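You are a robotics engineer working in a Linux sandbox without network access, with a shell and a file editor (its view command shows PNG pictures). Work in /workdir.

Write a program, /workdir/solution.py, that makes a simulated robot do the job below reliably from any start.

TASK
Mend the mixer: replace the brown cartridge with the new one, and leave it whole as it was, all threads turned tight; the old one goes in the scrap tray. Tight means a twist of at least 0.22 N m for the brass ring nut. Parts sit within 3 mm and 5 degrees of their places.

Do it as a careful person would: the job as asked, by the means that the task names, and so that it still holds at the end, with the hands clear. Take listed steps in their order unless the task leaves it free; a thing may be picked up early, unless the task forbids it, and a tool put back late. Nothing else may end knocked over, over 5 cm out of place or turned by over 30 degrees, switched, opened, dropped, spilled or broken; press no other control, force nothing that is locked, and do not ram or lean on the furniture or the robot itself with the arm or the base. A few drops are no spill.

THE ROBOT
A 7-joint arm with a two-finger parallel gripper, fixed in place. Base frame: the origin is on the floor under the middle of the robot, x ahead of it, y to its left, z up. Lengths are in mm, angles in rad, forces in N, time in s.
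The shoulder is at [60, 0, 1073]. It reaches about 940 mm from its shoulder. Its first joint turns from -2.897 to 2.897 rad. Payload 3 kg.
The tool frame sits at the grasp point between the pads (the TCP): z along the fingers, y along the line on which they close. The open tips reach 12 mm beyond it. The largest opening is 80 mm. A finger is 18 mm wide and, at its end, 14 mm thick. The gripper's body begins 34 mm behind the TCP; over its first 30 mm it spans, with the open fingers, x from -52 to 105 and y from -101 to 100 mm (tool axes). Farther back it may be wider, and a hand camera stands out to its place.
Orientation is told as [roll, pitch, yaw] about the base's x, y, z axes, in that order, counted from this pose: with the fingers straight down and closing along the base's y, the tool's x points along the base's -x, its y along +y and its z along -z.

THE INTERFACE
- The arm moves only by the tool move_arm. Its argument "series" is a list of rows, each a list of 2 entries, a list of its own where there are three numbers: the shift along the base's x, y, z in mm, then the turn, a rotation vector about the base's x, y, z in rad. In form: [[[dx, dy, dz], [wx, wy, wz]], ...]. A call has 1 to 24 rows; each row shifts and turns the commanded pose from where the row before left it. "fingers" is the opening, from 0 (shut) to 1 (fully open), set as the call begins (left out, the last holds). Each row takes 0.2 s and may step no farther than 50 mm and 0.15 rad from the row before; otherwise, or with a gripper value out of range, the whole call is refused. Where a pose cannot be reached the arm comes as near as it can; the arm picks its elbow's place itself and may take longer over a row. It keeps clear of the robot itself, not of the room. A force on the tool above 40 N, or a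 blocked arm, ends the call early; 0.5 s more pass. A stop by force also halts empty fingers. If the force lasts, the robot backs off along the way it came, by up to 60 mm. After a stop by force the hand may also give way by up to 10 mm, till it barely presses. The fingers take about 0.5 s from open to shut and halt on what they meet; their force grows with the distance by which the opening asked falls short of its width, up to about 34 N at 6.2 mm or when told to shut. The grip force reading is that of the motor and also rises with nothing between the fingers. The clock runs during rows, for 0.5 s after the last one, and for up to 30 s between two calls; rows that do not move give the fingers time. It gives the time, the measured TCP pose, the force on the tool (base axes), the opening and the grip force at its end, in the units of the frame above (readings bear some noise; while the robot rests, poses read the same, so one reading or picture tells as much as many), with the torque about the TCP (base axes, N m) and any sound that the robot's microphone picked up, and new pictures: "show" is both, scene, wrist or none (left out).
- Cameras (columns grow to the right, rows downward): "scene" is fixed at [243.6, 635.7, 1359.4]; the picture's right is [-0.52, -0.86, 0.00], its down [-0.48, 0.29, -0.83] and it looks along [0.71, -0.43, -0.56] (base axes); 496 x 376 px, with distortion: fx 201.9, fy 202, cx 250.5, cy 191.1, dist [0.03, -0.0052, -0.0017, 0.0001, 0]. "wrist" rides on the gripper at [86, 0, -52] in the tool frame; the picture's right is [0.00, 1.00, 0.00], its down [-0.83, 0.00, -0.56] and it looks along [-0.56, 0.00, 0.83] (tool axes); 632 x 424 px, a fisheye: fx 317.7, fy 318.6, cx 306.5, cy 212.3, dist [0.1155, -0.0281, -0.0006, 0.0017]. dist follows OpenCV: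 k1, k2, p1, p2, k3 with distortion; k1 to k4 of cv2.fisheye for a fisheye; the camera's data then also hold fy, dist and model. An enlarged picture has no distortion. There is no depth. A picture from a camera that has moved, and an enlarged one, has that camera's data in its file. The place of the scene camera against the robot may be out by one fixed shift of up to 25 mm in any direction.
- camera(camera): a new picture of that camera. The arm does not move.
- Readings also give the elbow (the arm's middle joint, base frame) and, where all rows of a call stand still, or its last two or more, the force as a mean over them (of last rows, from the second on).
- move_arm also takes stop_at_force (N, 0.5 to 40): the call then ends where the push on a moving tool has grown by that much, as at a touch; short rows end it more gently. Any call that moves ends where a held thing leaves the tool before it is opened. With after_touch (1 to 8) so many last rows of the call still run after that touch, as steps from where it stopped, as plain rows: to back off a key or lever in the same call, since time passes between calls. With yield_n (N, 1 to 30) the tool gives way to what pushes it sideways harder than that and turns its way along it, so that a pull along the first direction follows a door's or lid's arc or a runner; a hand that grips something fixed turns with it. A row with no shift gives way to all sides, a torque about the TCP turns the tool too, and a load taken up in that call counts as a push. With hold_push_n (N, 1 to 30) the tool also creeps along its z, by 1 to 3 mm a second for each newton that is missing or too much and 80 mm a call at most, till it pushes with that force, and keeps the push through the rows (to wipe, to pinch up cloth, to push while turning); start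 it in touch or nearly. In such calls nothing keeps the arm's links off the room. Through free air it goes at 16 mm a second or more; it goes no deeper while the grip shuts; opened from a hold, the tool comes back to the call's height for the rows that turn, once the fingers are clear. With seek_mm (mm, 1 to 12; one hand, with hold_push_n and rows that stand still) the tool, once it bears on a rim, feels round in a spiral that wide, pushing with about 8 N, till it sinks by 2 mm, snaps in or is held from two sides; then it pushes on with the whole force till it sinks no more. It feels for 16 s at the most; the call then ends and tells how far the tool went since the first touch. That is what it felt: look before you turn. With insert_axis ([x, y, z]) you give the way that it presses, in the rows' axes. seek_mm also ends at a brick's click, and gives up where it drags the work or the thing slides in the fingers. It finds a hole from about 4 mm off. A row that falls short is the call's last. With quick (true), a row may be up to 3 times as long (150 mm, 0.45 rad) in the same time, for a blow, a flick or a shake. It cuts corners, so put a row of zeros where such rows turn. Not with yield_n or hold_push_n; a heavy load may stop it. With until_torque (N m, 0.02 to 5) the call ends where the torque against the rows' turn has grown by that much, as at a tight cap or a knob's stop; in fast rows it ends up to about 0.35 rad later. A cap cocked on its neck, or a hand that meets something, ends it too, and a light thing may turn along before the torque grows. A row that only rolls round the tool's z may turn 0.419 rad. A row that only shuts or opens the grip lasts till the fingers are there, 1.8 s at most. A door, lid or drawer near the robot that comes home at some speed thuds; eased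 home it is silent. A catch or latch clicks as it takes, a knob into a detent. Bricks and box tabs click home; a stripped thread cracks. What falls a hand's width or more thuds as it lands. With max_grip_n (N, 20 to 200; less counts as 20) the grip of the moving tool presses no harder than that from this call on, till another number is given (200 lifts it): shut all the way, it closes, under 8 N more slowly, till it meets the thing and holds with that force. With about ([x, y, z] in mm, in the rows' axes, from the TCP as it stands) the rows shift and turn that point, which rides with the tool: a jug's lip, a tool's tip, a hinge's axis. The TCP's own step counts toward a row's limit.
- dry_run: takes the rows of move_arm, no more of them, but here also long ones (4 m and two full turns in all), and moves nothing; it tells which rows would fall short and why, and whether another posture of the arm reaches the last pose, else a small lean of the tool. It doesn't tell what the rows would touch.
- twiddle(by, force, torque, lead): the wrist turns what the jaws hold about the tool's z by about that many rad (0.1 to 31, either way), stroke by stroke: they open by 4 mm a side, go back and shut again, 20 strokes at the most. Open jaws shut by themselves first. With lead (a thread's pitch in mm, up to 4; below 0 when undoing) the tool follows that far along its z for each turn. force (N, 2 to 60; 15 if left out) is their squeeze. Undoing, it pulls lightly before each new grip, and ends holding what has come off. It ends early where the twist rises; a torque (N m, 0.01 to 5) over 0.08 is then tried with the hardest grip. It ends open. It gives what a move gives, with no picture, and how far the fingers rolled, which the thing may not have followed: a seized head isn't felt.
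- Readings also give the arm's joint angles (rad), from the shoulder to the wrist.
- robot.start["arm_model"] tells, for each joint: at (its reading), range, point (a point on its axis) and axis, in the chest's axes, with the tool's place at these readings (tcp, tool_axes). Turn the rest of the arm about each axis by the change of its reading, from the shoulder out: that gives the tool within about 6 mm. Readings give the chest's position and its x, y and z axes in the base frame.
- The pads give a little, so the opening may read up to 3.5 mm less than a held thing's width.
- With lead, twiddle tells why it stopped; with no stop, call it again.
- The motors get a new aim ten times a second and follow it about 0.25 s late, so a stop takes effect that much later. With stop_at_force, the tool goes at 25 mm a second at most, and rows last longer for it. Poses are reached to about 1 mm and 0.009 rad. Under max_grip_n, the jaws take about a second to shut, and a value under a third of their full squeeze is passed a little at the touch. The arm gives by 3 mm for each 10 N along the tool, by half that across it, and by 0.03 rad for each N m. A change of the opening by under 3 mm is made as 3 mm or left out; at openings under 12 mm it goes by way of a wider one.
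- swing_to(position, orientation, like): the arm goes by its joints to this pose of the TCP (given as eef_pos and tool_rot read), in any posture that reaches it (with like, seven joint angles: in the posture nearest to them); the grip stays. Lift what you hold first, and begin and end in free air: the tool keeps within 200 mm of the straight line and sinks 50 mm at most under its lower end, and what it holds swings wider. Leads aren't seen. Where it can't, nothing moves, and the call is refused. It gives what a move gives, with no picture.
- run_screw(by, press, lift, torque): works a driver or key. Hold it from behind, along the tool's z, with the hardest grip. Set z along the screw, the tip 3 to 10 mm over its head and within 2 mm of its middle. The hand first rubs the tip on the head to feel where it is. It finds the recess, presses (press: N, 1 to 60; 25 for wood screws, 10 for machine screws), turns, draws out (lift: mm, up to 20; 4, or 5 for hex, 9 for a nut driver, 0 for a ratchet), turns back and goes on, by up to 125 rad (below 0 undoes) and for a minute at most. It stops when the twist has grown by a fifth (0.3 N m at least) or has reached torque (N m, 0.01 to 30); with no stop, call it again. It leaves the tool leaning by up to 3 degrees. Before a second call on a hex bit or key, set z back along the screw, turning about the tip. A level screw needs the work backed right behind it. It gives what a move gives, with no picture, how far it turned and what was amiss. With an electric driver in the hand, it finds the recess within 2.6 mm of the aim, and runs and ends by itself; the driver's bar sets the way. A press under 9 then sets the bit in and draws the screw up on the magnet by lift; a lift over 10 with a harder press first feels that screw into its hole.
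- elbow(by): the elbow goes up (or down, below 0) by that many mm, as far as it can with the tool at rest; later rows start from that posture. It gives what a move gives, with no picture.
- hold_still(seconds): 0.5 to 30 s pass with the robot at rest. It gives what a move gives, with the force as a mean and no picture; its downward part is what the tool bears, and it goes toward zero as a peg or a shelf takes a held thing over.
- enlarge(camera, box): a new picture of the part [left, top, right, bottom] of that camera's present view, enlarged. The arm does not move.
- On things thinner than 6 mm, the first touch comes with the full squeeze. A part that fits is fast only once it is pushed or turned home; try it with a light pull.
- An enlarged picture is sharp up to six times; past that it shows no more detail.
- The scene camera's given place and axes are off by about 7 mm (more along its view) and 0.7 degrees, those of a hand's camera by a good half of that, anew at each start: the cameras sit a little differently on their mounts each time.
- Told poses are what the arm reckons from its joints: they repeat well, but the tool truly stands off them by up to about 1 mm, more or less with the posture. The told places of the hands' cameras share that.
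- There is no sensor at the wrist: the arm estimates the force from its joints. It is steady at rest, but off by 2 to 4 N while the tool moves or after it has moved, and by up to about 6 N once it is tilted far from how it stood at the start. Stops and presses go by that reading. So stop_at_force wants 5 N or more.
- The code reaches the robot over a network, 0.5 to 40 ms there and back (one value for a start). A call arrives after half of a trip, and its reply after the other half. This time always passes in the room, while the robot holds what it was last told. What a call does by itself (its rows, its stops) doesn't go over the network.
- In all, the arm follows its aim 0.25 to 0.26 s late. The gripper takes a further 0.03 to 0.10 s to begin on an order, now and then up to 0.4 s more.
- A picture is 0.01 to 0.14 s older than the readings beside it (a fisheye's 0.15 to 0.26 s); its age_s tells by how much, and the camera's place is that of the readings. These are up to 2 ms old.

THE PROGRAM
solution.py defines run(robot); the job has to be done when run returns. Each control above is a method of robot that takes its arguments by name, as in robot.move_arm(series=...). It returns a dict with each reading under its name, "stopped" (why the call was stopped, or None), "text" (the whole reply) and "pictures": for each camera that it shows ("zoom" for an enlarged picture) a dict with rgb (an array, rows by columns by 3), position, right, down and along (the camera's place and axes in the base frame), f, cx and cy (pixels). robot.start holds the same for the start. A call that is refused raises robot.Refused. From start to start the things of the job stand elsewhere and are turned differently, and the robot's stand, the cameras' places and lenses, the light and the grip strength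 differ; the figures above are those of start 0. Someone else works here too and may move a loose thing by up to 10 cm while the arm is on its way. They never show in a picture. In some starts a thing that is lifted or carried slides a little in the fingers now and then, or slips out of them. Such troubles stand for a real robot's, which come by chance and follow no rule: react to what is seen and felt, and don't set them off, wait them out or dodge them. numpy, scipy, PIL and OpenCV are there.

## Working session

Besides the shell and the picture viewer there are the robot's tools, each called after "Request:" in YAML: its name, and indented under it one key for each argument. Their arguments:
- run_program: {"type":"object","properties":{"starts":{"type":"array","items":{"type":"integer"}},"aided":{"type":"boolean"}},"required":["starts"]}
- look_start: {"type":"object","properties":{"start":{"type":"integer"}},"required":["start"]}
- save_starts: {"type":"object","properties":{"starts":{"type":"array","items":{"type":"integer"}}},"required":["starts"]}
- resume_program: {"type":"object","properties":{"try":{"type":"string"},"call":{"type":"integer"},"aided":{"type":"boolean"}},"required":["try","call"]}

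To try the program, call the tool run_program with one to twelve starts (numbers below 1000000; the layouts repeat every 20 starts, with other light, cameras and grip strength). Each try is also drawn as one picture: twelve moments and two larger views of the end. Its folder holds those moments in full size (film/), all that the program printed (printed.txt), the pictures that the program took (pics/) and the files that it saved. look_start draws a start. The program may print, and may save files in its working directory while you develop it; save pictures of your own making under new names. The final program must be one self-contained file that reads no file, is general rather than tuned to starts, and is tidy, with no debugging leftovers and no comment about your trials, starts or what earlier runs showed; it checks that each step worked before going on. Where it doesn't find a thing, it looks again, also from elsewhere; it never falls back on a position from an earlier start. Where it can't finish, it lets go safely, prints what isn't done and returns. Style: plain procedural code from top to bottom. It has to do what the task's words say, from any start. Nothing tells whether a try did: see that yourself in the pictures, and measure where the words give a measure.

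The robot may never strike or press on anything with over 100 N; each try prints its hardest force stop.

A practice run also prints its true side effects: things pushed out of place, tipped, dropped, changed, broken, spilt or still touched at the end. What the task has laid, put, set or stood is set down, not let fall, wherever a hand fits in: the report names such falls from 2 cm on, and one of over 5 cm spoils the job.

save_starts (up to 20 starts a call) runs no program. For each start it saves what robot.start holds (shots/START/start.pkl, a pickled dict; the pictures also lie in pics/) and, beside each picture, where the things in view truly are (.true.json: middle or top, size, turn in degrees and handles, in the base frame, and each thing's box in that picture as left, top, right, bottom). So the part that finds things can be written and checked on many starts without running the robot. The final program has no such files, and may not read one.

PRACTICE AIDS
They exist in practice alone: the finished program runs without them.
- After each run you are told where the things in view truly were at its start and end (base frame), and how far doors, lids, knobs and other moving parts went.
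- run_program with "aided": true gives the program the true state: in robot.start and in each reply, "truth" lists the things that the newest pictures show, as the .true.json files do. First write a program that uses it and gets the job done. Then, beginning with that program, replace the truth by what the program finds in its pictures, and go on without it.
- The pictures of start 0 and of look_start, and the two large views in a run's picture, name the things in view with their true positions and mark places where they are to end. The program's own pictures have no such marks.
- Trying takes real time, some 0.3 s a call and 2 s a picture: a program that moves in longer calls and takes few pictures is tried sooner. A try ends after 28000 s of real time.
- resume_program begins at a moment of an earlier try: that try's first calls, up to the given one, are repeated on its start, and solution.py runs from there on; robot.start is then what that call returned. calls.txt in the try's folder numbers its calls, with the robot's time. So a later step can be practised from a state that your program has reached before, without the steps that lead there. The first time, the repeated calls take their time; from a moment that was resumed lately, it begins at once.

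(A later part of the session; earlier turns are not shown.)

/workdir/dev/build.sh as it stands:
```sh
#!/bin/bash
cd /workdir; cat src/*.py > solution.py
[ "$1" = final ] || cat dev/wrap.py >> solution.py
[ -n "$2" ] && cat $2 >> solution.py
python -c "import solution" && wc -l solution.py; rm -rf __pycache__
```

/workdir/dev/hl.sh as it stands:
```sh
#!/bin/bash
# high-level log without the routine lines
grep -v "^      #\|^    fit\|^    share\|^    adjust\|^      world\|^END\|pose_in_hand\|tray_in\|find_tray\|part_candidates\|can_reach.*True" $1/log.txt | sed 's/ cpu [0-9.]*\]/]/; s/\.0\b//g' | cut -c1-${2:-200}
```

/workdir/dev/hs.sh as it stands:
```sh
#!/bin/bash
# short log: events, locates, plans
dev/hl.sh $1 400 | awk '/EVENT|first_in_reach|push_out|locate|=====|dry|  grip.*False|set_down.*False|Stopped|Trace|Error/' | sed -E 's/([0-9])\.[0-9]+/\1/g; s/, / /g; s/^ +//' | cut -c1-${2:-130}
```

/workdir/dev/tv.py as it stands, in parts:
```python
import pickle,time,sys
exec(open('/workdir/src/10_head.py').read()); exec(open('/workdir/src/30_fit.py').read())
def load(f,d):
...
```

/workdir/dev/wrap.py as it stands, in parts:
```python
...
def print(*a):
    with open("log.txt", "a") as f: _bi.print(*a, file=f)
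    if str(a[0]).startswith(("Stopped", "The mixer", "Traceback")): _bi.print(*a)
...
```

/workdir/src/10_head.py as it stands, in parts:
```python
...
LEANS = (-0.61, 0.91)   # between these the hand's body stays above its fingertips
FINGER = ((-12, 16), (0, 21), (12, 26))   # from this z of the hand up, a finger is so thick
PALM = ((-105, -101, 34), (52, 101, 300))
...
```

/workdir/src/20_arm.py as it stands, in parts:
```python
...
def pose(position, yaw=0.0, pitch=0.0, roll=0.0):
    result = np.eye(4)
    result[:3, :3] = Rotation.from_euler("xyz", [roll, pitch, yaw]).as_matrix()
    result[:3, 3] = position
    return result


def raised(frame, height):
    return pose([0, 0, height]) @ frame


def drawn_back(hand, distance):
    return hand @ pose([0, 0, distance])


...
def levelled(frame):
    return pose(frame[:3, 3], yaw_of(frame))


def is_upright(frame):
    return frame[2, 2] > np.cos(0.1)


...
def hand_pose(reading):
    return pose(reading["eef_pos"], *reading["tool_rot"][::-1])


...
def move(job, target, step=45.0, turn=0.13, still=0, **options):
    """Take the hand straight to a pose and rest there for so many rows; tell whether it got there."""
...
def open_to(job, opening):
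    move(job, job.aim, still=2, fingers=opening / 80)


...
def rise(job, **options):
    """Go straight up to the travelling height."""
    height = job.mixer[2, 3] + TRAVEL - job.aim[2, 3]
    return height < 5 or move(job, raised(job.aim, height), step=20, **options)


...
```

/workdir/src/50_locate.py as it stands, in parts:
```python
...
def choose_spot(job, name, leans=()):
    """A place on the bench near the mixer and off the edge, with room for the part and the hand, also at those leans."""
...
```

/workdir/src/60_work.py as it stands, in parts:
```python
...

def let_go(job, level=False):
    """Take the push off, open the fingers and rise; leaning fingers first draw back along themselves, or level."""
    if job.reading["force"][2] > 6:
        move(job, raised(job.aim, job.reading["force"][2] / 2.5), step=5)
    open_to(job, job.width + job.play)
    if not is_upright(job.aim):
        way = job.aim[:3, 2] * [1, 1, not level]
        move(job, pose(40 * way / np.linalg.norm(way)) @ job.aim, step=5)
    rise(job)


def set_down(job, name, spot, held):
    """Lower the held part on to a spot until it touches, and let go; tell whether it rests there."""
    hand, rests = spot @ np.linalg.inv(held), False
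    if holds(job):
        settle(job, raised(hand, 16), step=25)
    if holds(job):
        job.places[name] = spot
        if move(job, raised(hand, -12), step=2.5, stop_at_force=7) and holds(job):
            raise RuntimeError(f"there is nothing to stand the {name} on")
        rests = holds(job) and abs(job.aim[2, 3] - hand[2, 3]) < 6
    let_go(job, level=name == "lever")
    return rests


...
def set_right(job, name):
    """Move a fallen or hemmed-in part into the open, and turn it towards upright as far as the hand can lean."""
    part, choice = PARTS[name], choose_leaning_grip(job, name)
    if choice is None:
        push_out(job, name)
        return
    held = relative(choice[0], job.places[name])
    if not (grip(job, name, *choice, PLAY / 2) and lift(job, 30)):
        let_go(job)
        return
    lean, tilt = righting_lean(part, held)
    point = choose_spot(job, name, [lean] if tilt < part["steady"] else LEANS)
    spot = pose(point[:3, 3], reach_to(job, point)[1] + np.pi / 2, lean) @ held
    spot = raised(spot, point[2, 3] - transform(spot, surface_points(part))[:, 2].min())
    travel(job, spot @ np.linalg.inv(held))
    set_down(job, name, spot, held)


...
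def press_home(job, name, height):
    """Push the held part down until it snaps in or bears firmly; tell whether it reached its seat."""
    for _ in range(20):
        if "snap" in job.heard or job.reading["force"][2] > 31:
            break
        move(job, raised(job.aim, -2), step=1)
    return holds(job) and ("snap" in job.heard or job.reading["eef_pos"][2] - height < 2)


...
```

```bash
cd /workdir && dev/hs.sh runs/031_start61 150 | grep -v ^dry | head -70; echo; dev/hs.sh runs/031_start58 150 | grep -v ^dry | head -50
```

```text
===== survey bench
locate(new cartridge) -> <[-131 80 0] [0 0 -0]> TRUE [-132 80 -0] yaw -56 tilt 0 [#29]
===== take_off lever
===== take_off dome
===== take_off ring
locate(ring) -> <[0 -0 92] [-0 0 -0]> TRUE [-0 -0 91] yaw -0 tilt 0 [#56]
===== take_off nut
===== scrap old cartridge
locate(old cartridge) -> <[-100 -135 4] [0 0 -18]> TRUE [-101 -135 3] yaw -18 tilt 0 [#137]
===== put_on new cartridge
locate(new cartridge) -> <[-131 80 0] [0 0 -0]> TRUE [-132 80 -0] yaw -56 tilt 0 [#140]
locate(new cartridge) -> <[0 -0 58] [-0 0 -0]> TRUE [0 0 57] yaw -0 tilt 0 [#177]
===== put_on nut
locate(nut) -> <[-48 368 0] [0 0 -0]> TRUE [-49 367 -0] yaw -45 tilt 0 [#180]
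locate(nut) -> <[0 0 76] [0 0 0]> TRUE [-0 -0 75] yaw -43 tilt 0 [#320]
===== put_on ring
locate(ring) -> <[-79 288 0] [0 0 -22]> TRUE [-80 288 -0] yaw -0 tilt 0 [#323]
locate(ring) -> <[1 -0 91] [-0 0 -0]> TRUE [0 0 91] yaw 22 tilt 0 [#339]
===== put_on dome
locate(dome) -> <[-64 -287 0] [0 0 -0]> TRUE [-65 -288 -0] yaw -0 tilt 0 [#342]
locate(dome) -> <[0 -0 74] [0 0 0]> TRUE [-0 -0 73] yaw -0 tilt 0 [#364]
===== put_on lever
locate(lever) -> <[-31 207 0] [0 0 0]> TRUE [-31 207 -0] yaw -0 tilt 0 [#367]
locate(lever) -> <[4 154 27] [180 3 0]> TRUE [-53 152 -5] yaw -178 tilt 177 [#383]
first_in_reach() -> (<[4 154 28] [0 -0 90]> 40) [#384]
locate(lever) -> <[-93 255 27] [180 3 19]> TRUE [-147 235 -5] yaw -160 tilt 177 [#400]
first_in_reach() -> (<[-93 255 28] [0 -35 -71]> 40) [#401]
locate(lever) -> <[-90 252 19] [-86 -8 -157]> TRUE [-78 268 -11] yaw 134 tilt 87 [#423]
first_in_reach() -> (<[-89 250 20] [0 -17 112]> 40) [#424]
set_down(lever <[-48 176 5] [-16 -2 -177]> <[1 0 -0] [-68 -7 87]>) -> False [#439]
locate(lever) -> <[-9 145 27] [-180 3 -143]> TRUE [35 178 -5] yaw 36 tilt 177 [#449]
first_in_reach() -> (<[-9 145 28] [0 -35 -53]> 40) [#450]
locate(lever) -> <[-100 256 19] [86 -8 16]> TRUE [-119 261 -11] yaw 84 tilt 87 [#471]
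first_in_reach() -> (<[-100 254 20] [0 -17 106]> 40) [#472]
set_down(lever <[-48 176 5] [16 -3 18]> <[1 -0 -0] [68 -7 -87]>) -> False [#487]
locate(lever) -> <[-52 125 27] [180 3 24]> TRUE [-104 101 -5] yaw -156 tilt 177 [#497]
first_in_reach() -> (<[-51 125 28] [0 -35 -65]> 40) [#498]
locate(lever) -> <[-92 257 19] [-86 -8 -158]> TRUE [-80 273 -11] yaw 134 tilt 87 [#519]
first_in_reach() -> (<[-91 255 20] [0 -17 112]> 40) [#520]
set_down(lever <[-48 176 5] [-16 -1 -177]> <[1 -0 -0] [-68 -7 86]>) -> False [#535]
locate(lever) -> <[-13 148 27] [180 3 -158]> TRUE [39 169 -5] yaw 22 tilt 177 [#545]
first_in_reach() -> (<[-13 148 28] [0 -35 -68]> 40) [#546]
EVENT 555 stopped in row 8: the held thing left the tool; the commanded pose is  <[-43 191 166] [0 0 -13]>
set_down(lever <[-95 254 21] [92 0 15]> <[-0 0 -1] [145 2 -92]>) -> False [#558]
locate(lever) -> <[16 173 27] [180 3 -46]> TRUE [-24 213 -5] yaw 134 tilt 177 [#568]
first_in_reach() -> None [#568]
first_in_reach() -> (<[50 173 30] [0 0 -0]> <[15 174 -740] [0 0 180]>) [#569]
push_out(lever) -> None [#576]
locate(lever) -> <[-23 171 27] [180 3 -57]> TRUE [-55 218 -5] yaw 123 tilt 177 [#581]
first_in_reach() -> (<[-23 171 25] [0 -0 32]> 40) [#582]
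locate(lever) -> <[-92 257 27] [180 3 19]> TRUE [-146 236 -5] yaw -160 tilt 177 [#598]
first_in_reach() -> (<[-92 257 28] [0 -35 -70]> 40) [#599]
locate(lever) -> <[-91 257 19] [-86 -8 -157]> TRUE [-79 273 -11] yaw 134 tilt 87 [#621]
first_in_reach() -> (<[-90 255 20] [0 -17 112]> 40) [#622]
set_down(lever <[-48 176 5] [-16 -2 -177]> <[1 0 -0] [-68 -7 87]>) -> False [#637]
locate(lever) -> <[-5 143 27] [-180 3 -145]> TRUE [41 175 -5] yaw 34 tilt 177 [#647]
first_in_reach() -> (<[-5 143 28] [0 -35 -55]> 40) [#648]
locate(lever) -> <[-99 254 19] [86 -8 17]> TRUE [-119 259 -11] yaw 84 tilt 87 [#669]
first_in_reach() -> (<[-98 252 20] [0 -17 106]> 40) [#670]
set_down(lever <[-48 176 5] [16 -2 18]> <[1 -0 -0] [68 -7 -87]>) -> False [#685]
locate(lever) -> <[-77 124 27] [180 3 18]> TRUE [-132 106 -5] yaw -162 tilt 177 [#695]
first_in_reach() -> (<[-77 124 28] [0 -35 -71]> 40) [#696]
locate(lever) -> <[-92 258 19] [-86 -8 -157]> TRUE [-80 274 -11] yaw 134 tilt 87 [#718]
first_in_reach() -> (<[-91 256 20] [0 -17 112]> 40) [#719]
set_down(lever <[-48 176 5] [-16 -2 -177]> <[1 0 -0] [-68 -7 87]>) -> False [#734]
locate(lever) -> <[-41 200 0] [0 0 -171]> TRUE [-42 200 -0] yaw -172 tilt 0 [#742]
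locate(lever) -> <[0 0 107] [0 -0 0]> TRUE [-0 -0 107] yaw -0 tilt 0 [#767]

===== survey bench
locate(new cartridge) -> <[-28 156 0] [0 0 -0]> TRUE [-29 156 -0] yaw -134 tilt 0 [#29]
===== take_off lever
===== take_off dome
===== take_off ring
locate(ring) -> <[0 -0 91] [-0 0 0]> TRUE [-0 0 92] yaw 0 tilt 0 [#56]
EVENT 65 stopped in row 8: the held thing left the tool; the commanded pose is  <[-112 143 30] [-0 0 -0]>
set_down(ring <[-112 144 0] [0 0 -0]> <[1 -0 -14] [0 -0 0]>) -> False [#67]
locate(ring) -> <[-118 143 0] [0 0 -0]> TRUE [-119 144 -0] yaw -1 tilt 0 [#70]
===== take_off nut
===== scrap old cartridge
locate(old cartridge) -> <[19 -213 4] [0 0 -26]> TRUE [18 -212 4] yaw -26 tilt 0 [#139]
===== put_on new cartridge
locate(new cartridge) -> <[-28 156 0] [0 0 -0]> TRUE [-29 156 -0] yaw -134 tilt 0 [#142]
EVENT 187 stopped in row 2: the force on the tool passed its limit at 41 N (the  <[0 0 118] [-0 0 90]>
locate(new cartridge) -> <[0 -0 58] [-0 0 -0]> TRUE [-0 0 58] yaw 0 tilt 1 [#197]
===== put_on nut
locate(nut) -> <[-79 -337 0] [0 0 -0]> TRUE [-80 -336 -0] yaw -47 tilt 0 [#200]
EVENT 206 stopped in row 4: the held thing left the tool; the commanded pose is  <[-79 -337 93] [0 -0 0]>
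locate(nut) -> <[-86 -278 16] [180 0 0]> TRUE [-87 -278 -0] yaw -123 tilt 180 [#217]
first_in_reach() -> (<[-86 -278 17] [0 -35 -5]> 47) [#218]
EVENT 225 stopped in row 4: the held thing left the tool; the commanded pose is  <[-104 -277 99] [0 -35 -5]>
locate(nut) -> <[-102 -280 16] [180 0 -5]> TRUE [-103 -280 -0] yaw -121 tilt 180 [#234]
first_in_reach() -> (<[-102 -280 17] [0 -35 -11]> 47) [#235]
locate(nut) -> <[-61 528 24] [90 0 36]> TRUE [-57 521 -6] yaw -54 tilt 90 [#256]
first_in_reach() -> (<[-52 515 24] [0 -35 123]> 47) [#257]
locate(nut) -> <[1 384 0] [0 0 23]> TRUE [0 384 -0] yaw -137 tilt 0 [#276]
locate(nut) -> <[0 -0 76] [0 0 0]> TRUE [-0 0 76] yaw -137 tilt 0 [#371]
===== put_on ring
locate(ring) -> <[-118 143 0] [0 0 -0]> TRUE [-119 144 -0] yaw -1 tilt 0 [#374]
locate(ring) -> <[0 -0 92] [-0 0 0]> TRUE [-0 0 92] yaw 0 tilt 0 [#390]
===== put_on dome
locate(dome) -> <[-111 -144 0] [0 0 -0]> TRUE [-112 -143 -0] yaw 1 tilt 0 [#393]
locate(dome) -> <[0 0 74] [0 0 0]> TRUE [-0 0 74] yaw 1 tilt 0 [#416]
===== put_on lever
locate(lever) -> <[0 287 0] [0 0 0]> TRUE [0 288 -0] yaw 0 tilt 0 [#419]
locate(lever) -> <[0 0 107] [0 -0 0]> TRUE [-0 0 108] yaw 0 tilt 0 [#442]
```

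```bash
cd /workdir && awk '/===== put_on lever/{f=1} f' runs/031_start61/log.txt | grep -v "^    fit\|^    share" | sed -n '1,28p' | cut -c1-260; echo ...; grep -E "^      #4(2[5-9]|3[0-9]) " runs/031_start61/log.txt | cut -c1-250
```

```text
===== put_on lever
      #365 t622.8 d[0, 0, 0] w0.00 {'fingers': 1.0} <[-1.1, 0.3, 165.1] [-0.1, 0.2, -0.1]> F [0.7, 0.0, 1.1] Tz 0.33 o 79.9 0.2  
      #366 t624.9 d[-168.8, 124.9, -0.1] w0.00 {'fingers': 1.0} <[-32.0, 207.8, 164.8] [-0.1, 0.2, -0.1]> F [1.5, 0.2, 1.3] Tz 0.02 o 79.9 0.1  
  inspect(lever, <[-32.0, 208.0, 0.0] [0.0, 0.0, -0.0]>, False) -> <[-31.0, 207.4, 0.0] [0.0, 0.0, 0.5]> TRUE [-31.5, 207.4, -0.3] yaw -0 tilt 0 [#367 cpu 8.4]
  locate(lever) -> <[-31.0, 207.4, 0.0] [0.0, 0.0, 0.5]> TRUE [-31.5, 207.4, -0.3] yaw -0 tilt 0 [#367 cpu 8.4]
  choose_grip(lever, <[-31.0, 207.4, 0.0] [0.0, 0.0, 0.5]>) -> <[-31.0, 207.4, 20.0] [0.0, 0.0, 0.5]> [#367 cpu 0.0]
      #368 t634.4 d[1.0, 0.4, 0.2] w0.01 {'fingers': 0.78} <[-30.7, 207.3, 164.9] [0.4, 0.0, 0.8]> F [0.4, 0.2, 2.3] Tz 0.38 o 62.1 0.0  
      #369 t636.3 d[-0.3, -0.1, -104.9] w-0.00  <[-31.0, 207.8, 60.0] [-0.3, -0.2, 0.8]> F [1.6, -0.2, 1.0] Tz 0.09 o 62.1 0.0  
      #370 t638.6 d[0.3, -0.3, -40.0] w-0.00 {'stop_at_force': 12} <[-31.0, 207.8, 20.2] [-0.1, 0.4, 0.3]> F [0.6, 0.3, 2.7] Tz 0.43 o 62.1 0.1  
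      #371 t640.4 d[0, 0, 0] w0.00 {'fingers': 0.0, 'max_grip_n': 100} <[-31.3, 207.4, 20.1] [0.3, 0.2, 0.3]> F [0.6, 0.4, 2.8] Tz 0.26 o 40.5 44.2  
  grip(lever, <[-31.0, 207.4, 20.0] [0.0, 0.0, 0.5]>, 40.50) -> True [#371 cpu 0.0]
      #372 t641.7 d[0.0, 0.0, 12.0] w0.00  <[-31.3, 207.1, 31.7] [0.3, 0.3, 0.3]> F [1.1, 1.1, 0.9] Tz 0.22 o 40.5 44.0  
      #373 t643.6 d[0.0, 0.0, 133.0] w0.00  <[-31.5, 207.3, 164.0] [0.3, 0.3, 0.3]> F [2.5, 0.2, 0.1] Tz 0.02 o 30.8 0.1  
      #374 t644.7 d[0, 0, 0] w0.00 {'fingers': 0.78} <[-31.2, 207.3, 165.4] [0.3, 0.3, 0.3]> F [2.4, 0.0, 0.3] Tz 0.11 o 62.4 0.1  
  pick_up(lever) -> None [#374 cpu 0.1]
      #375 t645.8 d[0, 0, 0] w0.00 {'fingers': 1.0} <[-31.2, 207.3, 165.4] [0.3, 0.3, 0.3]> F [2.5, -0.3, 0.3] Tz 0.1 o 79.4 0.1  
      #376 t646.9 d[0.0, 0.0, 0.0] w-0.01 {'fingers': 1.0} <[-31.2, 207.3, 165.4] [0.3, 0.3, -0.2]> F [3.1, -0.1, 0.4] Tz 0.14 o 79.4 0.2  
  inspect(lever, <[-31.0, 207.4, 0.0] [0.0, 0.0, 0.5]>, False) -> None TRUE [-53.5, 152.0, -5.3] yaw -178 tilt 177 [#377 cpu 7.1]
      #378 t655.7 d[-61.4, -61.3, 94.6] w0.00  <[-117.9, 207.4, 259.7] [-0.3, -0.2, 0.2]> F [0.3, 1.0, 0.0] Tz 0.26 o 79.4 0.1  
  part_candidates(., lever) -> (<[-14.2, 151.1, 0.0] [0.0, 0.0, -0.0]>, <[-102.4, -173.0, -0.0] [0.0, 0.0, -0.0]>) [#379 cpu 0.0]
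      #380 t657.7 d[113.0, 33.6, -94.7] w-0.00 {'fingers': 1.0} <[-14.1, 150.7, 165.1] [0.2, -0.2, -0.2]> F [1.0, 1.5, 0.1] Tz 0.12 o 79.4 0.1  
  inspect(lever, <[-14.2, 151.1, 0.0] [0.0, 0.0, -0.0]>, True) -> <[4.9, 154.0, 27.0] [180.0, 3.4, 1.4]> TRUE [-53.5, 152.0, -5.3] yaw -178 tilt 177 [#381 cpu 4.1]
      #382 t664.5 d[11.2, 15.7, -0.1] w1.10  <[4.4, 154.1, 165.0] [0.1, 0.1, 62.9]> F [1.6, 0.4, 1.7] Tz 0.13 o 79.4 0.2  
  inspect(lever, <[4.9, 154.0, 27.0] [180.0, 3.4, 1.4]>) -> <[4.5, 154.2, 27.0] [180.0, 3.4, 0.3]> TRUE [-53.5, 152.0, -5.3] yaw -178 tilt 177 [#383 cpu 8.4]
  search_for(lever) -> <[4.5, 154.2, 27.0] [180.0, 3.4, 0.3]> [#383 cpu 12.6]
  locate(lever) -> <[4.5, 154.2, 27.0] [180.0, 3.4, 0.3]> TRUE [-53.5, 152.0, -5.3] yaw -178 tilt 177 [#383 cpu 19.7]
  can_reach(<[4.6, 154.2, 28.5] [0.0, -0.1, 90.3]>) -> True [#384 cpu 0.0]
  first_in_reach() -> (<[4.6, 154.2, 28.5] [0.0, -0.1, 90.3]>, 40.50) [#384 cpu 0.0]
...
      #425 t772.5 d[12.8, -5.2, 0.0] w0.86  <[-85.1, 239.9, 164.6] [0.2, 0.0, 112.4]> F [1.7, 0.9, 0.5] Tz 0.21 o 79.7 0.1  
      #426 t774.0 d[0.0, 0.0, 0.0] w0.00 {'fingers': 0.64} <[-84.5, 240.4, 165.4] [0.1, -17.6, 112.5]> F [1.5, 1.5, 0.8] Tz 0.2 o 51.6 0.0  
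      #427 t777.1 d[0.2, -1.3, -107.2] w-0.00  <[-85.8, 239.2, 57.7] [0.1, -17.6, 112.5]> F [2.0, 0.8, 2.3] Tz 0.36 o 51.6 0.0  
      #428 t779.5 d[-11.0, 5.1, -37.6] w-0.00 {'stop_at_force': 12} <[-90.4, 250.2, 20.4] [0.1, -17.6, 112.5]> F [1.7, 0.9, 2.0] Tz 0.24 o 51.6 0.1  
      #429 t781.2 d[0, 0, 0] w0.00 {'fingers': 0.0, 'max_grip_n': 100} <[-90.4, 250.2, 20.4] [0.1, -17.6, 112.5]> F [1.7, 0.8, 2.1] Tz 0.24 o 39.7 43.6  
      #430 t783.7 d[8.3, -3.5, 28.6] w0.00  <[-87.0, 242.4, 49.5] [0.2, -17.6, 112.5]> F [2.2, 1.6, 1.2] Tz 0.35 o 39.7 44.2  
      #431 t785.4 d[0.0, 0.0, 116.4] w0.00  <[-87.0, 242.8, 165.5] [0.1, -17.6, 112.5]> F [-0.6, 2.1, 1.0] Tz 0.36 o 39.7 44.2  
      #432 t786.5 d[0.0, 0.0, 0.0] w-0.00  <[-86.9, 242.0, 166.1] [0.0, 0.0, 112.2]> F [0.5, 0.4, -0.3] Tz 0.15 o 39.7 43.4  
      #433 t787.7 d[74.0, -19.6, 0.0] w-0.21  <[-47.8, 176.7, 165.6] [0.1, -0.1, 100.6]> F [0.4, 0.4, 0.9] Tz 0.2 o 39.7 43.9  
      #434 t790.0 d[0.0, 0.0, 0.0] w0.00  <[-48.5, 176.3, 166.3] [-0.3, 51.9, 100.0]> F [0.3, -1.7, 0.6] Tz 0.16 o 39.7 43.9  
      #435 t792.1 d[0.6, 0.2, -142.9] w0.00  <[-48.0, 175.6, 23.1] [-0.1, 52.1, 100.7]> F [0.9, -1.2, 0.2] Tz 0.2 o 39.7 44.1  
      #436 t794.0 d[-0.3, 0.3, -27.7] w-0.00 {'stop_at_force': 7} <[-48.0, 175.6, 14.5] [0.3, 52.5, 101.0]> F [-1.4, -2.4, 0.8] Tz 0.21 o 39.7 43.5 STOP stopped in row 7: the force on the tool changed by as much as was asked; the commanded pos 
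      #437 t794.9 d[0, 0, 0] w0.00 {'fingers': 0.64} <[-48.0, 175.6, 14.5] [0.3, 52.5, 101.0]> F [-0.8, -2.1, -0.2] Tz 0.18 o 51.6 0.1  
      #438 t797.0 d[-33.0, 22.6, 0.0] w0.00  <[-55.2, 214.6, 14.4] [0.2, 52.5, 100.8]> F [0.1, -0.8, 1.2] Tz 0.07 o 51.6 0.1  
      #439 t799.1 d[0.0, 0.0, 150.5] w0.00  <[-55.2, 214.6, 164.3] [0.3, 52.5, 101.0]> F [-0.7, -0.2, 0.4] Tz -0.13 o 51.6 0.1  
```

```bash
cd /workdir && sed -n '430,442p' runs/031_start61/calls.txt | cut -c1-200; cat dev/x_probe.py | head -40; cat dev/show.py
```

```text
430 783.7 s move_arm
431 785.4 s move_arm
432 786.5 s move_arm
433 787.7 s move_arm
434 790.0 s move_arm
435 792.1 s move_arm
436 794.0 s move_arm
437 794.9 s move_arm
438 797.0 s move_arm
439 799.1 s move_arm
440 800.2 s move_arm
441 803.1 s move_arm
442 807.5 s move_arm

def _run(robot):
    for rows in ([[[0,0,-250],[0,0,0]]], [[[0,0,-250],[0,0,0]],[[500,0,0],[0,0,0]]], [[[-150,0,-330],[0,0,0]],[[0,0,0],[0,1.0,0]]], [[[0,0,0],[0,0,-2.5]]]):
        r = robot.dry_run(series=rows)
        _bi.print({k: v for k, v in r.items() if k != "pictures"})
    r = robot.move_arm(series=[[[45,0,-20],[0,0,0]]]*14); _bi.print(r["stopped"], r["text"][:600])
exec(open('/workdir/dev/lib.py').read())
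# usage: show.py run ncols scale id...   draws the best fit of each picture
run=sys.argv[1]; F=pickle.load(open(run+'/fits.pkl','rb')); ims=[]
for a in sys.argv[4:]:
    i=int(a.rstrip('n')); p=loadp(run,i); fs=[f for f in F if f['id']==i]
    if not fs or a.endswith('n'): ims.append(draw(p,None,None,float(sys.argv[3]),str(i))); continue
    f=max(fs,key=lambda f:f['match']-0.08*(f['spread'][0]==9)); part=PARTS[f['name']]
    ims.append(draw(p,dict(part,boxes=[],rims=part['rims']+([] if is_upright(f['place']) else part['inner_rims'])),f['place'],float(sys.argv[3]),f"{i} {f['name']} {f['match']:.2f}"))
mont(ims,int(sys.argv[2]),'/tmp/m.png')
```

```bash
cd /workdir && cat > dev/x_probe2.py <<'EOF'

def _run(robot):
    def tell(tag, r):
        t = [t for t in r.get("truth") or [] if t["name"] == "chrome lever"]
        _bi.print(tag, r["eef_pos"], r["opening"], r["force"], t and {k: t[0][k] for k in ("centre", "yaw", "tilt", "foot_top_z")})
        if "wrist" in r.get("pictures", {}): cv2.imwrite(f"q_{tag}.png", r["pictures"]["wrist"]["rgb"][::-1, ::-1, ::-1])
    z = [[[0, 0, 0], [0, 0, 0]]]
    tell("0", robot.move_arm(series=z, show="wrist"))
    tell("1", robot.move_arm(series=z * 2, fingers=0.64, show="wrist"))
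    for k in range(4):
        tell(f"2{k}", robot.move_arm(series=[[[-33 / 8, 22.6 / 8, 0], [0, 0, 0]]] * 2, show="wrist"))
    for k in range(3):
        tell(f"3{k}", robot.move_arm(series=[[[0, 0, 10], [0, 0, 0]]] * 2, show="wrist"))
EOF
dev/build.sh dev dev/x_probe2.py
```

```text
1401 solution.py
```

Request:
resume_program:
  try: "runs/031_start61"
  call: 436
  aided: true

```text
start 61: the program ran to its end; ended at 802 s after 10 calls; force stops 0; side effects: none; picture: runs/032_start61/film.png
truly, at the start (base frame, mm): cartridge middle [436.0, 407.0, 774.0], turned -101.0 degrees; chrome dome middle [585.0, 443.0, 830.0], turned -45.0 degrees; chrome lever middle [565.0, 424.0, 864.0], turned -45.0 degrees; scrap tray top [609.0, 277.0, 744.0], turned -11.0 degrees
truly, at the end (base frame, mm): cartridge middle [586.0, 445.0, 832.0], turned -45.0 degrees; red limit ring middle [585.0, 444.0, 837.0], turned -23.0 degrees; chrome dome middle [585.0, 443.0, 830.0], turned -45.0 degrees; chrome lever middle [476.0, 573.0, 753.0], turned -3.0 degrees; brown cartridge middle [610.0, 277.0, 778.0], turned -63.0 degrees; scrap tray top [609.0, 277.0, 744.0], turned -11.0 degrees; tap leaflet middle [663.0, 634.0, 873.0], turned -32.0 degrees; scrap tray middle [609.0, 277.0, 753.0], turned -11.0 degrees
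0 [427.2, 534.0, 754.6] 39.7 [-1.0, -2.0, 0.0] {'centre': [450.0, 552.0, 766.0], 'yaw': 138.0, 'tilt': 17, 'foot_top_z': [743.0, 789.0]}
1 [427.2, 534.0, 754.6] 50.8 [-0.8, -1.9, -0.2] {'centre': [450.0, 552.0, 760.0], 'yaw': 135.0, 'tilt': 14, 'foot_top_z': [740.0, 781.0]}
20 [418.8, 540.0, 754.6] 50.8 [-0.2, -1.6, -0.1] {'centre': [442.0, 558.0, 761.0], 'yaw': 142.0, 'tilt': 11, 'foot_top_z': [739.0, 783.0]}
21 [410.1, 545.5, 754.5] 50.8 [-0.4, -1.5, 0.4] {'centre': [434.0, 565.0, 761.0], 'yaw': 150.0, 'tilt': 10, 'foot_top_z': [739.0, 783.0]}
22 [402.0, 551.3, 754.6] 50.8 [1.2, -2.0, 0.8] {'centre': [427.0, 571.0, 761.0], 'yaw': 155.0, 'tilt': 10, 'foot_top_z': [739.0, 783.0]}
23 [393.9, 556.7, 754.7] 50.8 [-0.1, -0.6, 0.5] {'centre': [420.0, 576.0, 760.0], 'yaw': 159.0, 'tilt': 10, 'foot_top_z': [739.0, 782.0]}
30 [394.1, 556.7, 774.7] 50.8 [0.4, -2.2, -1.0] {'centre': [439.0, 576.0, 761.0], 'yaw': 154.0, 'tilt': 87, 'foot_top_z': [739.0, 783.0]}
31 [393.8, 556.2, 794.4] 50.8 [-0.7, 0.1, 0.4] {'centre': [476.0, 573.0, 753.0], 'yaw': -3.0, 'tilt': 177, 'foot_top_z': [735.0, 771.0]}
32 [394.4, 556.2, 814.4] 50.8 [-0.6, -0.3, -0.3] {'centre': [476.0, 573.0, 753.0], 'yaw': -3.0, 'tilt': 177, 'foot_top_z': [735.0, 771.0]}
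```

```bash
cd /workdir && cat > /tmp/mm.py <<'EOF'
import cv2,glob,sys,numpy as np
fs=sorted(glob.glob(sys.argv[1]+'/q_*.png')); ims=[cv2.imread(f)[100:424,140:500] for f in fs]
n=3; h,w=ims[0].shape[:2]; M=np.zeros((h*((len(ims)+n-1)//n),w*n,3),np.uint8)
ims=[cv2.imread(f)[0:324,140:500] for f in fs] if len(sys.argv)>2 else ims
for k,i in enumerate(ims): M[k//n*h:k//n*h+h,k%n*w:k%n*w+w]=i
cv2.imwrite('/tmp/m.png',M)
EOF
python /tmp/mm.py runs/032_start61
```

```text
(no output)
```

View /tmp/m.png

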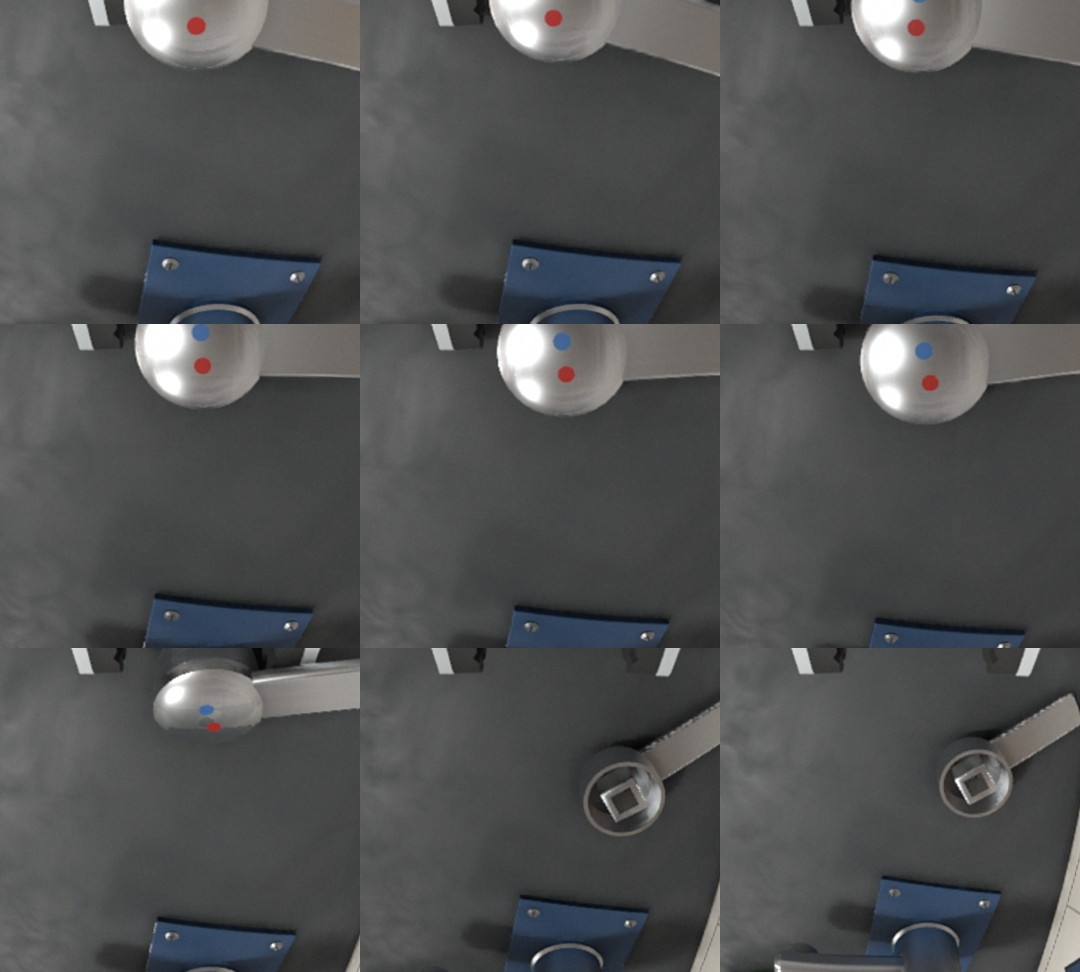

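```bash
cd /workdir && cat > dev/x_probe2.py <<'EOF'

def _run(robot):
    def tell(tag, r):
        t = [t for t in r.get("truth") or [] if t["name"] == "chrome lever"]
        _bi.print(tag, r["eef_pos"], r["opening"], r["force"], t and {k: t[0][k] for k in ("centre", "yaw", "tilt", "foot_top_z")})
        if "wrist" in r.get("pictures", {}): cv2.imwrite(f"q_{tag}.png", r["pictures"]["wrist"]["rgb"][::-1, ::-1, ::-1])
    z = [[[0, 0, 0], [0, 0, 0]]]
    r = robot.move_arm(series=z * 2, fingers=0.64, show="wrist"); tell("1", r)
    axis = -hand_pose(r)[:3, 1]
    for k in range(4):
        tell(f"1{k}", robot.move_arm(series=[[[-33 / 32, 22.6 / 32, 0.15], (axis * 0.91 / 8).tolist()]] * 2, show="wrist"))
    for k in range(2):
        tell(f"2{k}", robot.move_arm(series=[[[-33 / 8, 22.6 / 8, 0], [0, 0, 0]]] * 3, show="wrist"))
    for k in range(2):
        tell(f"3{k}", robot.move_arm(series=[[[0, 0, 10], [0, 0, 0]]] * 3, show="wrist"))
EOF
dev/build.sh dev dev/x_probe2.py
```

```text
1403 solution.py
```

Request:
resume_program:
  try: "runs/031_start61"
  call: 436
  aided: true

```text
start 61: the program ran to its end; ended at 805 s after 10 calls; force stops 0; side effects: none; picture: runs/033_start61/film.png
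truly, at the start (base frame, mm): cartridge middle [436.0, 407.0, 774.0], turned -101.0 degrees; chrome dome middle [585.0, 443.0, 830.0], turned -45.0 degrees; chrome lever middle [565.0, 424.0, 864.0], turned -45.0 degrees; scrap tray top [609.0, 277.0, 744.0], turned -11.0 degrees
truly, at the end (base frame, mm): cartridge middle [586.0, 445.0, 832.0], turned -45.0 degrees; chrome dome middle [585.0, 443.0, 830.0], turned -45.0 degrees; chrome lever middle [430.0, 567.0, 756.0], turned 144.0 degrees; brown cartridge middle [610.0, 277.0, 778.0], turned -63.0 degrees; scrap tray top [609.0, 277.0, 744.0], turned -11.0 degrees; tap leaflet middle [663.0, 634.0, 873.0], turned -32.0 degrees; scrap tray middle [609.0, 277.0, 753.0], turned -11.0 degrees
1 [427.0, 534.1, 754.6] 50.8 [-0.9, -2.0, -0.2] {'centre': [450.0, 552.0, 760.0], 'yaw': 135.0, 'tilt': 14, 'foot_top_z': [739.0, 781.0]}
10 [424.1, 536.1, 755.3] 50.8 [2.3, -2.8, 2.4] {'centre': [450.0, 552.0, 761.0], 'yaw': 133.0, 'tilt': 12, 'foot_top_z': [739.0, 782.0]}
11 [422.6, 537.5, 754.9] 50.8 [0.8, -0.1, 3.7] {'centre': [450.0, 551.0, 759.0], 'yaw': 132.0, 'tilt': 11, 'foot_top_z': [740.0, 778.0]}
12 [420.3, 539.2, 754.7] 50.8 [2.2, -1.6, 0.5] {'centre': [450.0, 551.0, 758.0], 'yaw': 129.0, 'tilt': 7, 'foot_top_z': [740.0, 776.0]}
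13 [418.6, 540.8, 755.1] 50.8 [-0.4, 0.9, 1.0] {'centre': [449.0, 551.0, 757.0], 'yaw': 128.0, 'tilt': 4, 'foot_top_z': [740.0, 775.0]}
20 [407.4, 548.2, 755.0] 50.8 [1.3, -0.4, 0.5] {'centre': [439.0, 560.0, 757.0], 'yaw': 140.0, 'tilt': 4, 'foot_top_z': [740.0, 774.0]}
21 [394.5, 556.6, 755.7] 50.8 [2.1, 0.8, 2.1] {'centre': [430.0, 567.0, 756.0], 'yaw': 144.0, 'tilt': 0, 'foot_top_z': [740.0, 771.0]}
30 [394.4, 556.8, 785.2] 50.8 [0.7, -0.3, 0.9] {'centre': [430.0, 567.0, 756.0], 'yaw': 144.0, 'tilt': 0, 'foot_top_z': [740.0, 771.0]}
31 [394.9, 556.8, 815.2] 50.8 [-0.3, 0.4, 1.1] {'centre': [430.0, 567.0, 756.0], 'yaw': 144.0, 'tilt': 0, 'foot_top_z': [740.0, 771.0]}
```

```bash
cd /workdir && sed -i 's/for k in range(4):/for k in range(5):/; s/axis \* 0.91 \/ 8/axis * 1.25 \/ 10/; s/\[-33 \/ 32, 22.6 \/ 32, 0.15\]/[0, 0, 0.05]/' dev/x_probe2.py && dev/build.sh dev dev/x_probe2.py
```

```text
1403 solution.py
```

Request:
resume_program:
  try: "runs/031_start61"
  call: 436
  aided: true

```text
start 61: the program ran to its end; ended at 805 s after 11 calls; force stops 0; side effects: none; picture: runs/034_start61/film.png
truly, at the start (base frame, mm): cartridge middle [436.0, 407.0, 774.0], turned -101.0 degrees; chrome dome middle [585.0, 443.0, 830.0], turned -45.0 degrees; chrome lever middle [565.0, 424.0, 864.0], turned -45.0 degrees; scrap tray top [609.0, 277.0, 744.0], turned -11.0 degrees
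truly, at the end (base frame, mm): cartridge middle [586.0, 445.0, 832.0], turned -45.0 degrees; chrome dome middle [585.0, 443.0, 830.0], turned -45.0 degrees; chrome lever middle [457.0, 542.0, 756.0], turned 116.0 degrees; brown cartridge middle [610.0, 277.0, 778.0], turned -63.0 degrees; scrap tray top [609.0, 277.0, 744.0], turned -11.0 degrees; tap leaflet middle [663.0, 634.0, 873.0], turned -32.0 degrees; scrap tray middle [609.0, 277.0, 753.0], turned -11.0 degrees
1 [427.0, 534.1, 754.6] 50.8 [-0.9, -2.0, -0.2] {'centre': [450.0, 552.0, 760.0], 'yaw': 135.0, 'tilt': 14, 'foot_top_z': [739.0, 781.0]}
10 [426.9, 534.3, 755.2] 50.8 [1.2, -2.8, 3.9] {'centre': [452.0, 550.0, 760.0], 'yaw': 131.0, 'tilt': 14, 'foot_top_z': [740.0, 780.0]}
11 [425.8, 535.1, 754.6] 50.8 [0.0, -0.3, 3.0] {'centre': [453.0, 548.0, 759.0], 'yaw': 126.0, 'tilt': 9, 'foot_top_z': [739.0, 779.0]}
12 [426.6, 534.0, 755.4] 50.8 [1.5, -1.6, 0.4] {'centre': [456.0, 545.0, 758.0], 'yaw': 121.0, 'tilt': 8, 'foot_top_z': [740.0, 777.0]}
13 [426.4, 534.3, 755.4] 50.8 [-0.3, 1.3, 0.9] {'centre': [456.0, 543.0, 757.0], 'yaw': 118.0, 'tilt': 4, 'foot_top_z': [739.0, 774.0]}
14 [426.5, 534.3, 756.1] 50.8 [0.8, 0.4, 1.3] {'centre': [457.0, 543.0, 756.0], 'yaw': 117.0, 'tilt': 1, 'foot_top_z': [740.0, 772.0]}
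20 [414.6, 542.9, 755.8] 50.8 [0.6, 0.6, 1.9] {'centre': [457.0, 542.0, 756.0], 'yaw': 116.0, 'tilt': 0, 'foot_top_z': [740.0, 771.0]}
21 [402.0, 550.6, 755.5] 50.8 [0.8, 1.7, 2.6] {'centre': [457.0, 542.0, 756.0], 'yaw': 116.0, 'tilt': 0, 'foot_top_z': [740.0, 771.0]}
30 [402.3, 550.6, 785.2] 50.8 [1.0, 0.9, 1.2] {'centre': [457.0, 542.0, 756.0], 'yaw': 116.0, 'tilt': 0, 'foot_top_z': [740.0, 771.0]}
31 [402.0, 550.4, 814.8] 50.8 [0.3, 1.0, 2.4] {'centre': [457.0, 542.0, 756.0], 'yaw': 116.0, 'tilt': 0, 'foot_top_z': [740.0, 771.0]}
```

```bash
cd /workdir && grep -E "^      #1(7[2-9]|8[0-9]|9[0-2]) " runs/031_start58/log.txt | sed 's/\[-\?0\.[0-9], -\?0\.[0-9], /[/' | cut -c1-210; for s in 55 56 57 59 60; do grep -B3 "press_home(new" runs/031_start$s/log.txt | cut -c1-200; done
```

```text
      #172 t323.4 d[-2.0] w0.00  <[-0.0, 0.2, 130.9] [0.0, 0.2, 90.1]> F [-3.2, 0.5, 3.2] Tz -0.1 o 9.9 34.9  
      #173 t324.3 d[-2.0] w0.00  <[0.1, 0.3, 130.4] [0.0, 0.2, 90.1]> F [-3.9, -0.3, 5.9] Tz -0.2 o 9.9 35.2  
      #174 t325.2 d[-2.0] w0.00  <[0.1, 0.4, 129.0] [0.0, 0.2, 90.1]> F [-4.8, -1.0, 5.2] Tz -0.22 o 9.9 35.0  
      #175 t326.2 d[-2.0] w0.00  <[0.1, 0.4, 127.3] [0.0, 0.3, 90.1]> F [-4.7, -1.8, 4.9] Tz -0.21 o 9.9 35.1  
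      #176 t327.1 d[-2.0] w0.00  <[0.1, 0.4, 126.4] [-0.1, 0.3, 90.1]> F [-5.0, -2.3, 6.8] Tz -0.19 o 9.9 35.0  
      #177 t328.0 d[-2.0] w0.00  <[0.2, 0.5, 126.1] [0.0, 0.3, 90.1]> F [-6.2, -3.5, 10.9] Tz -0.24 o 9.9 34.7  
      #178 t328.9 d[-2.0] w0.00  <[0.5, 0.3, 124.2] [0.0, 0.3, 90.1]> F [-5.7, -2.7, 10.3] Tz -0.2 o 9.9 34.3  
      #179 t329.8 d[-2.0] w0.00  <[0.3, 0.2, 122.2] [0.0, 0.3, 90.1]> F [-4.7, -2.5, 11.7] Tz -0.07 o 9.9 35.3  
      #180 t330.8 d[-2.0] w0.00  <[0.3, 0.5, 119.4] [-0.1, 0.3, 90.1]> F [-5.0, -2.5, 11.2] Tz -0.13 o 9.9 35.0  
      #181 t331.7 d[-2.0] w0.00  <[0.3, 0.2, 118.1] [-0.1, 0.3, 90.1]> F [-6.8, -2.4, 12.1] Tz -0.24 o 9.9 35.1  
      #182 t332.6 d[-2.0] w0.00  <[0.3, 0.2, 118.1] [-0.1, 0.3, 90.1]> F [-7.8, -3.0, 15.7] Tz -0.27 o 9.9 34.5  
      #183 t333.5 d[-2.0] w0.00  <[0.3, 0.2, 118.1] [-0.2, 0.3, 90.1]> F [-9.2, -4.3, 19.7] Tz -0.19 o 9.9 35.2  
      #184 t334.4 d[-2.0] w0.00  <[0.3, 0.2, 118.1] [-0.3, 0.2, 90.1]> F [-10.5, -5.2, 23.6] Tz -0.2 o 9.9 34.8  
      #185 t335.4 d[-2.0] w0.00  <[0.4, 0.1, 118.0] [-0.3, 0.2, 90.1]> F [-11.6, -6.1, 27.4] Tz -0.22 o 9.9 34.5  
      #186 t336.3 d[-2.0] w0.00  <[0.3, 0.0, 118.0] [-0.4, 0.2, 90.1]> F [-12.6, -7.0, 30.0] Tz -0.21 o 9.9 35.0  
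      #187 t337.3 d[-2.0] w0.00  <[0.3, 0.0, 118.0] [-0.2, 0.2, 90.1]> F [-3.5, -1.4, 1.6] Tz -0.19 o 9.9 35.3 STOP stopped in row 2: the force on the tool passed its limit at 41 N (the readings are from af 
      #188 t338.2 d[-2.0] w0.00  <[0.3, 0.0, 118.0] [-0.2, 0.2, 90.1]> F [-5.5, -3.0, 6.3] Tz -0.11 o 9.9 34.6  
      #189 t339.2 d[-2.0] w0.00  <[0.3, 0.0, 118.0] [-0.2, 0.2, 90.1]> F [-6.7, -3.8, 9.9] Tz -0.22 o 9.9 35.2  
      #190 t340.1 d[-2.0] w0.00  <[0.3, 0.0, 118.0] [-0.3, 0.2, 90.1]> F [-7.8, -4.8, 13.9] Tz -0.1 o 9.9 34.7  
      #191 t341.0 d[-2.0] w0.00  <[0.3, 0.0, 118.0] [-0.3, 0.2, 90.1]> F [-9.4, -6.0, 17.9] Tz -0.17 o 9.9 35.3  
      #192 t341.9 d[7.2] w0.00  <[0.3, 0.0, 117.9] [-0.3, 0.2, 90.1]> F [-4.6, -2.1, 4.0] Tz -0.2 o 9.9 35.0  
      #170 t313.1 d[0.0, 0.0, -2.0] w0.00  <[2.4, -0.8, 118.2] [0.2, -0.3, -0.1]> F [-4.5, -5.1, 25.1] Tz 0.03 o 9.9 34.9  
      #171 t314.0 d[0.0, 0.0, -2.0] w0.00  <[2.4, -0.8, 118.2] [0.2, -0.4, -0.1]> F [-5.3, -6.9, 28.9] Tz -0.08 o 9.9 34.9  
      #172 t314.9 d[0.0, 0.0, -2.0] w0.00  <[2.4, -0.7, 118.2] [0.1, -0.5, -0.1]> F [-4.4, -6.1, 32.4] Tz 0.03 o 9.9 34.6  
  press_home(new cartridge, 858.20) -> True [#172 cpu 0.0]
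      #235 t442.1 d[0.0, 0.0, -2.0] w0.00  <[0.4, -0.8, 117.0] [0.8, 0.2, -90.1]> F [-9.0, -2.8, 26.0] Tz 0.18 o 10.0 43.2  
      #236 t443.0 d[0.0, 0.0, -2.0] w0.00  <[0.5, -0.7, 117.0] [0.8, 0.1, -90.1]> F [-10.7, -3.5, 29.9] Tz 0.12 o 10.0 43.2  
      #237 t443.9 d[0.0, 0.0, -2.0] w0.00  <[0.5, -0.7, 117.0] [0.9, 0.0, -90.1]> F [-12.5, -4.3, 33.4] Tz 0.11 o 10.0 42.9  
  press_home(new cartridge, 857.57) -> True [#237 cpu 0.0]
      #170 t314.3 d[0.0, 0.0, -2.0] w0.00  <[0.0, -0.0, 118.0] [0.5, 0.5, -90.0]> F [-6.3, -1.6, 24.0] Tz 0.19 o 9.9 37.9  
      #171 t315.2 d[0.0, 0.0, -2.0] w0.00  <[0.1, 0.0, 118.0] [0.6, 0.4, -90.0]> F [-8.1, -2.5, 27.7] Tz 0.16 o 9.9 37.8  
      #172 t316.1 d[0.0, 0.0, -2.0] w0.00  <[0.1, 0.0, 117.9] [0.6, 0.3, -90.0]> F [-9.8, -3.2, 31.4] Tz 0.19 o 9.9 37.8  
  press_home(new cartridge, 857.87) -> True [#172 cpu 0.0]
      #174 t323.0 d[0.0, 0.0, -2.0] w0.00  <[0.7, 0.8, 118.1] [-0.7, 0.3, 90.0]> F [-6.6, -1.9, 25.9] Tz 0.25 o 10.0 36.1  
      #175 t323.9 d[0.0, 0.0, -2.0] w0.00  <[0.7, 0.8, 118.1] [-0.8, 0.4, 90.0]> F [-5.7, -3.3, 29.9] Tz 0.23 o 10.0 35.8  
      #176 t324.9 d[0.0, 0.0, -2.0] w0.00  <[0.7, 0.8, 118.0] [-0.8, 0.4, 90.0]> F [-7.8, -4.2, 34.5] Tz 0.18 o 10.0 35.5  
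  press_home(new cartridge, 858.65) -> True [#176 cpu 0.0]
      #171 t314.2 d[0.0, 0.0, -2.0] w0.00  <[0.5, -0.1, 118.1] [-0.0, -0.3, 0.3]> F [-9.4, -6.2, 24.9] Tz 0.26 o 9.9 36.7  
      #172 t315.1 d[0.0, 0.0, -2.0] w0.00  <[0.5, -0.1, 118.1] [0.0, -0.4, 0.3]> F [-11.1, -7.2, 28.3] Tz 0.18 o 9.9 37.0  
      #173 t316.1 d[0.0, 0.0, -2.0] w0.00  <[0.5, -0.1, 118.0] [-0.1, -0.6, 0.3]> F [-12.7, -8.1, 32.1] Tz 0.24 o 9.9 37.2  
  press_home(new cartridge, 858.23) -> True [#173 cpu 0.0]
```

```bash
cd /workdir && cat dev/ed.py && python - <<'EOF'
exec(open('dev/ed.py').read())
import re
p='src/60_work.py'; s=open(p).read()
a=s.index('def let_go('); b=s.index('def set_down(')
s=s[:a]+'''def let_go(job, under_handle=False):
    """Take the push off, open the fingers and rise; leaning fingers first draw back along themselves.

    From under the lever's handle they swing past upright instead, so that it slides off, and draw back level.
    """
    if job.reading["force"][2] > 6:
        move(job, raised(job.aim, job.reading["force"][2] / 2.5), step=5)
    open_to(job, job.width + job.play)
    if under_handle:
        level = levelled(job.aim)
        side = np.sign(job.aim[:3, 2] @ level[:3, 0])
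        for back in (0, 40):
            move(job, level @ pose([back * side, 0, 1], pitch=-OVERHANG * side), step=5)
    elif not is_upright(job.aim):
        move(job, drawn_back(job.aim, 40), step=5)
    rise(job)


'''+s[b:]
s=s.replace('''    let_go(job, level=name == "lever")
''','''    let_go(job, under_handle=name == "lever" and spot[2, 2] > 0.7 and abs(held[1, 0]) > 0.8)
''')
s=s.replace('''    point = choose_spot(job, name, [lean] if tilt < part["steady"] else LEANS)
''','''    point = choose_spot(job, name, [lean, -OVERHANG * np.sign(lean)] if tilt < part["steady"] else LEANS)
''')
s=s.replace('''        if "snap" in job.heard or job.reading["force"][2] > 31:
            break
        move(job, raised(job.aim, -2), step=1)
''','''        if "snap" in job.heard or np.linalg.norm(job.reading["force"]) > 33:
            break
        if not move(job, raised(job.aim, -2), step=1):
            break
''')
open(p,'w').write(s)
p='src/10_head.py'; s=open(p).read()
s=s.replace('''FINGER = (''','''OVERHANG = 0.34      # at this lean nothing can rest on a finger
FINGER = (''',1)
open(p,'w').write(s)
EOF
dev/build.sh dev
```

```text
def sub(f,*pairs):
    f='/workdir/src/'+f if '/' not in f else f
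    s=open(f).read()
    for a,b in zip(pairs[::2],pairs[1::2]):
        assert s.count(a)==1,(f,s.count(a),a); s=s.replace(a,b)
    open(f,'w').write(s)
def between(f,a,b,new):
    f='/workdir/src/'+f; s=open(f).read(); i=s.index(a); j=s.index(b,i+1) if b else len(s); open(f,'w').write(s[:i]+new+s[j:])
1397 solution.py
```

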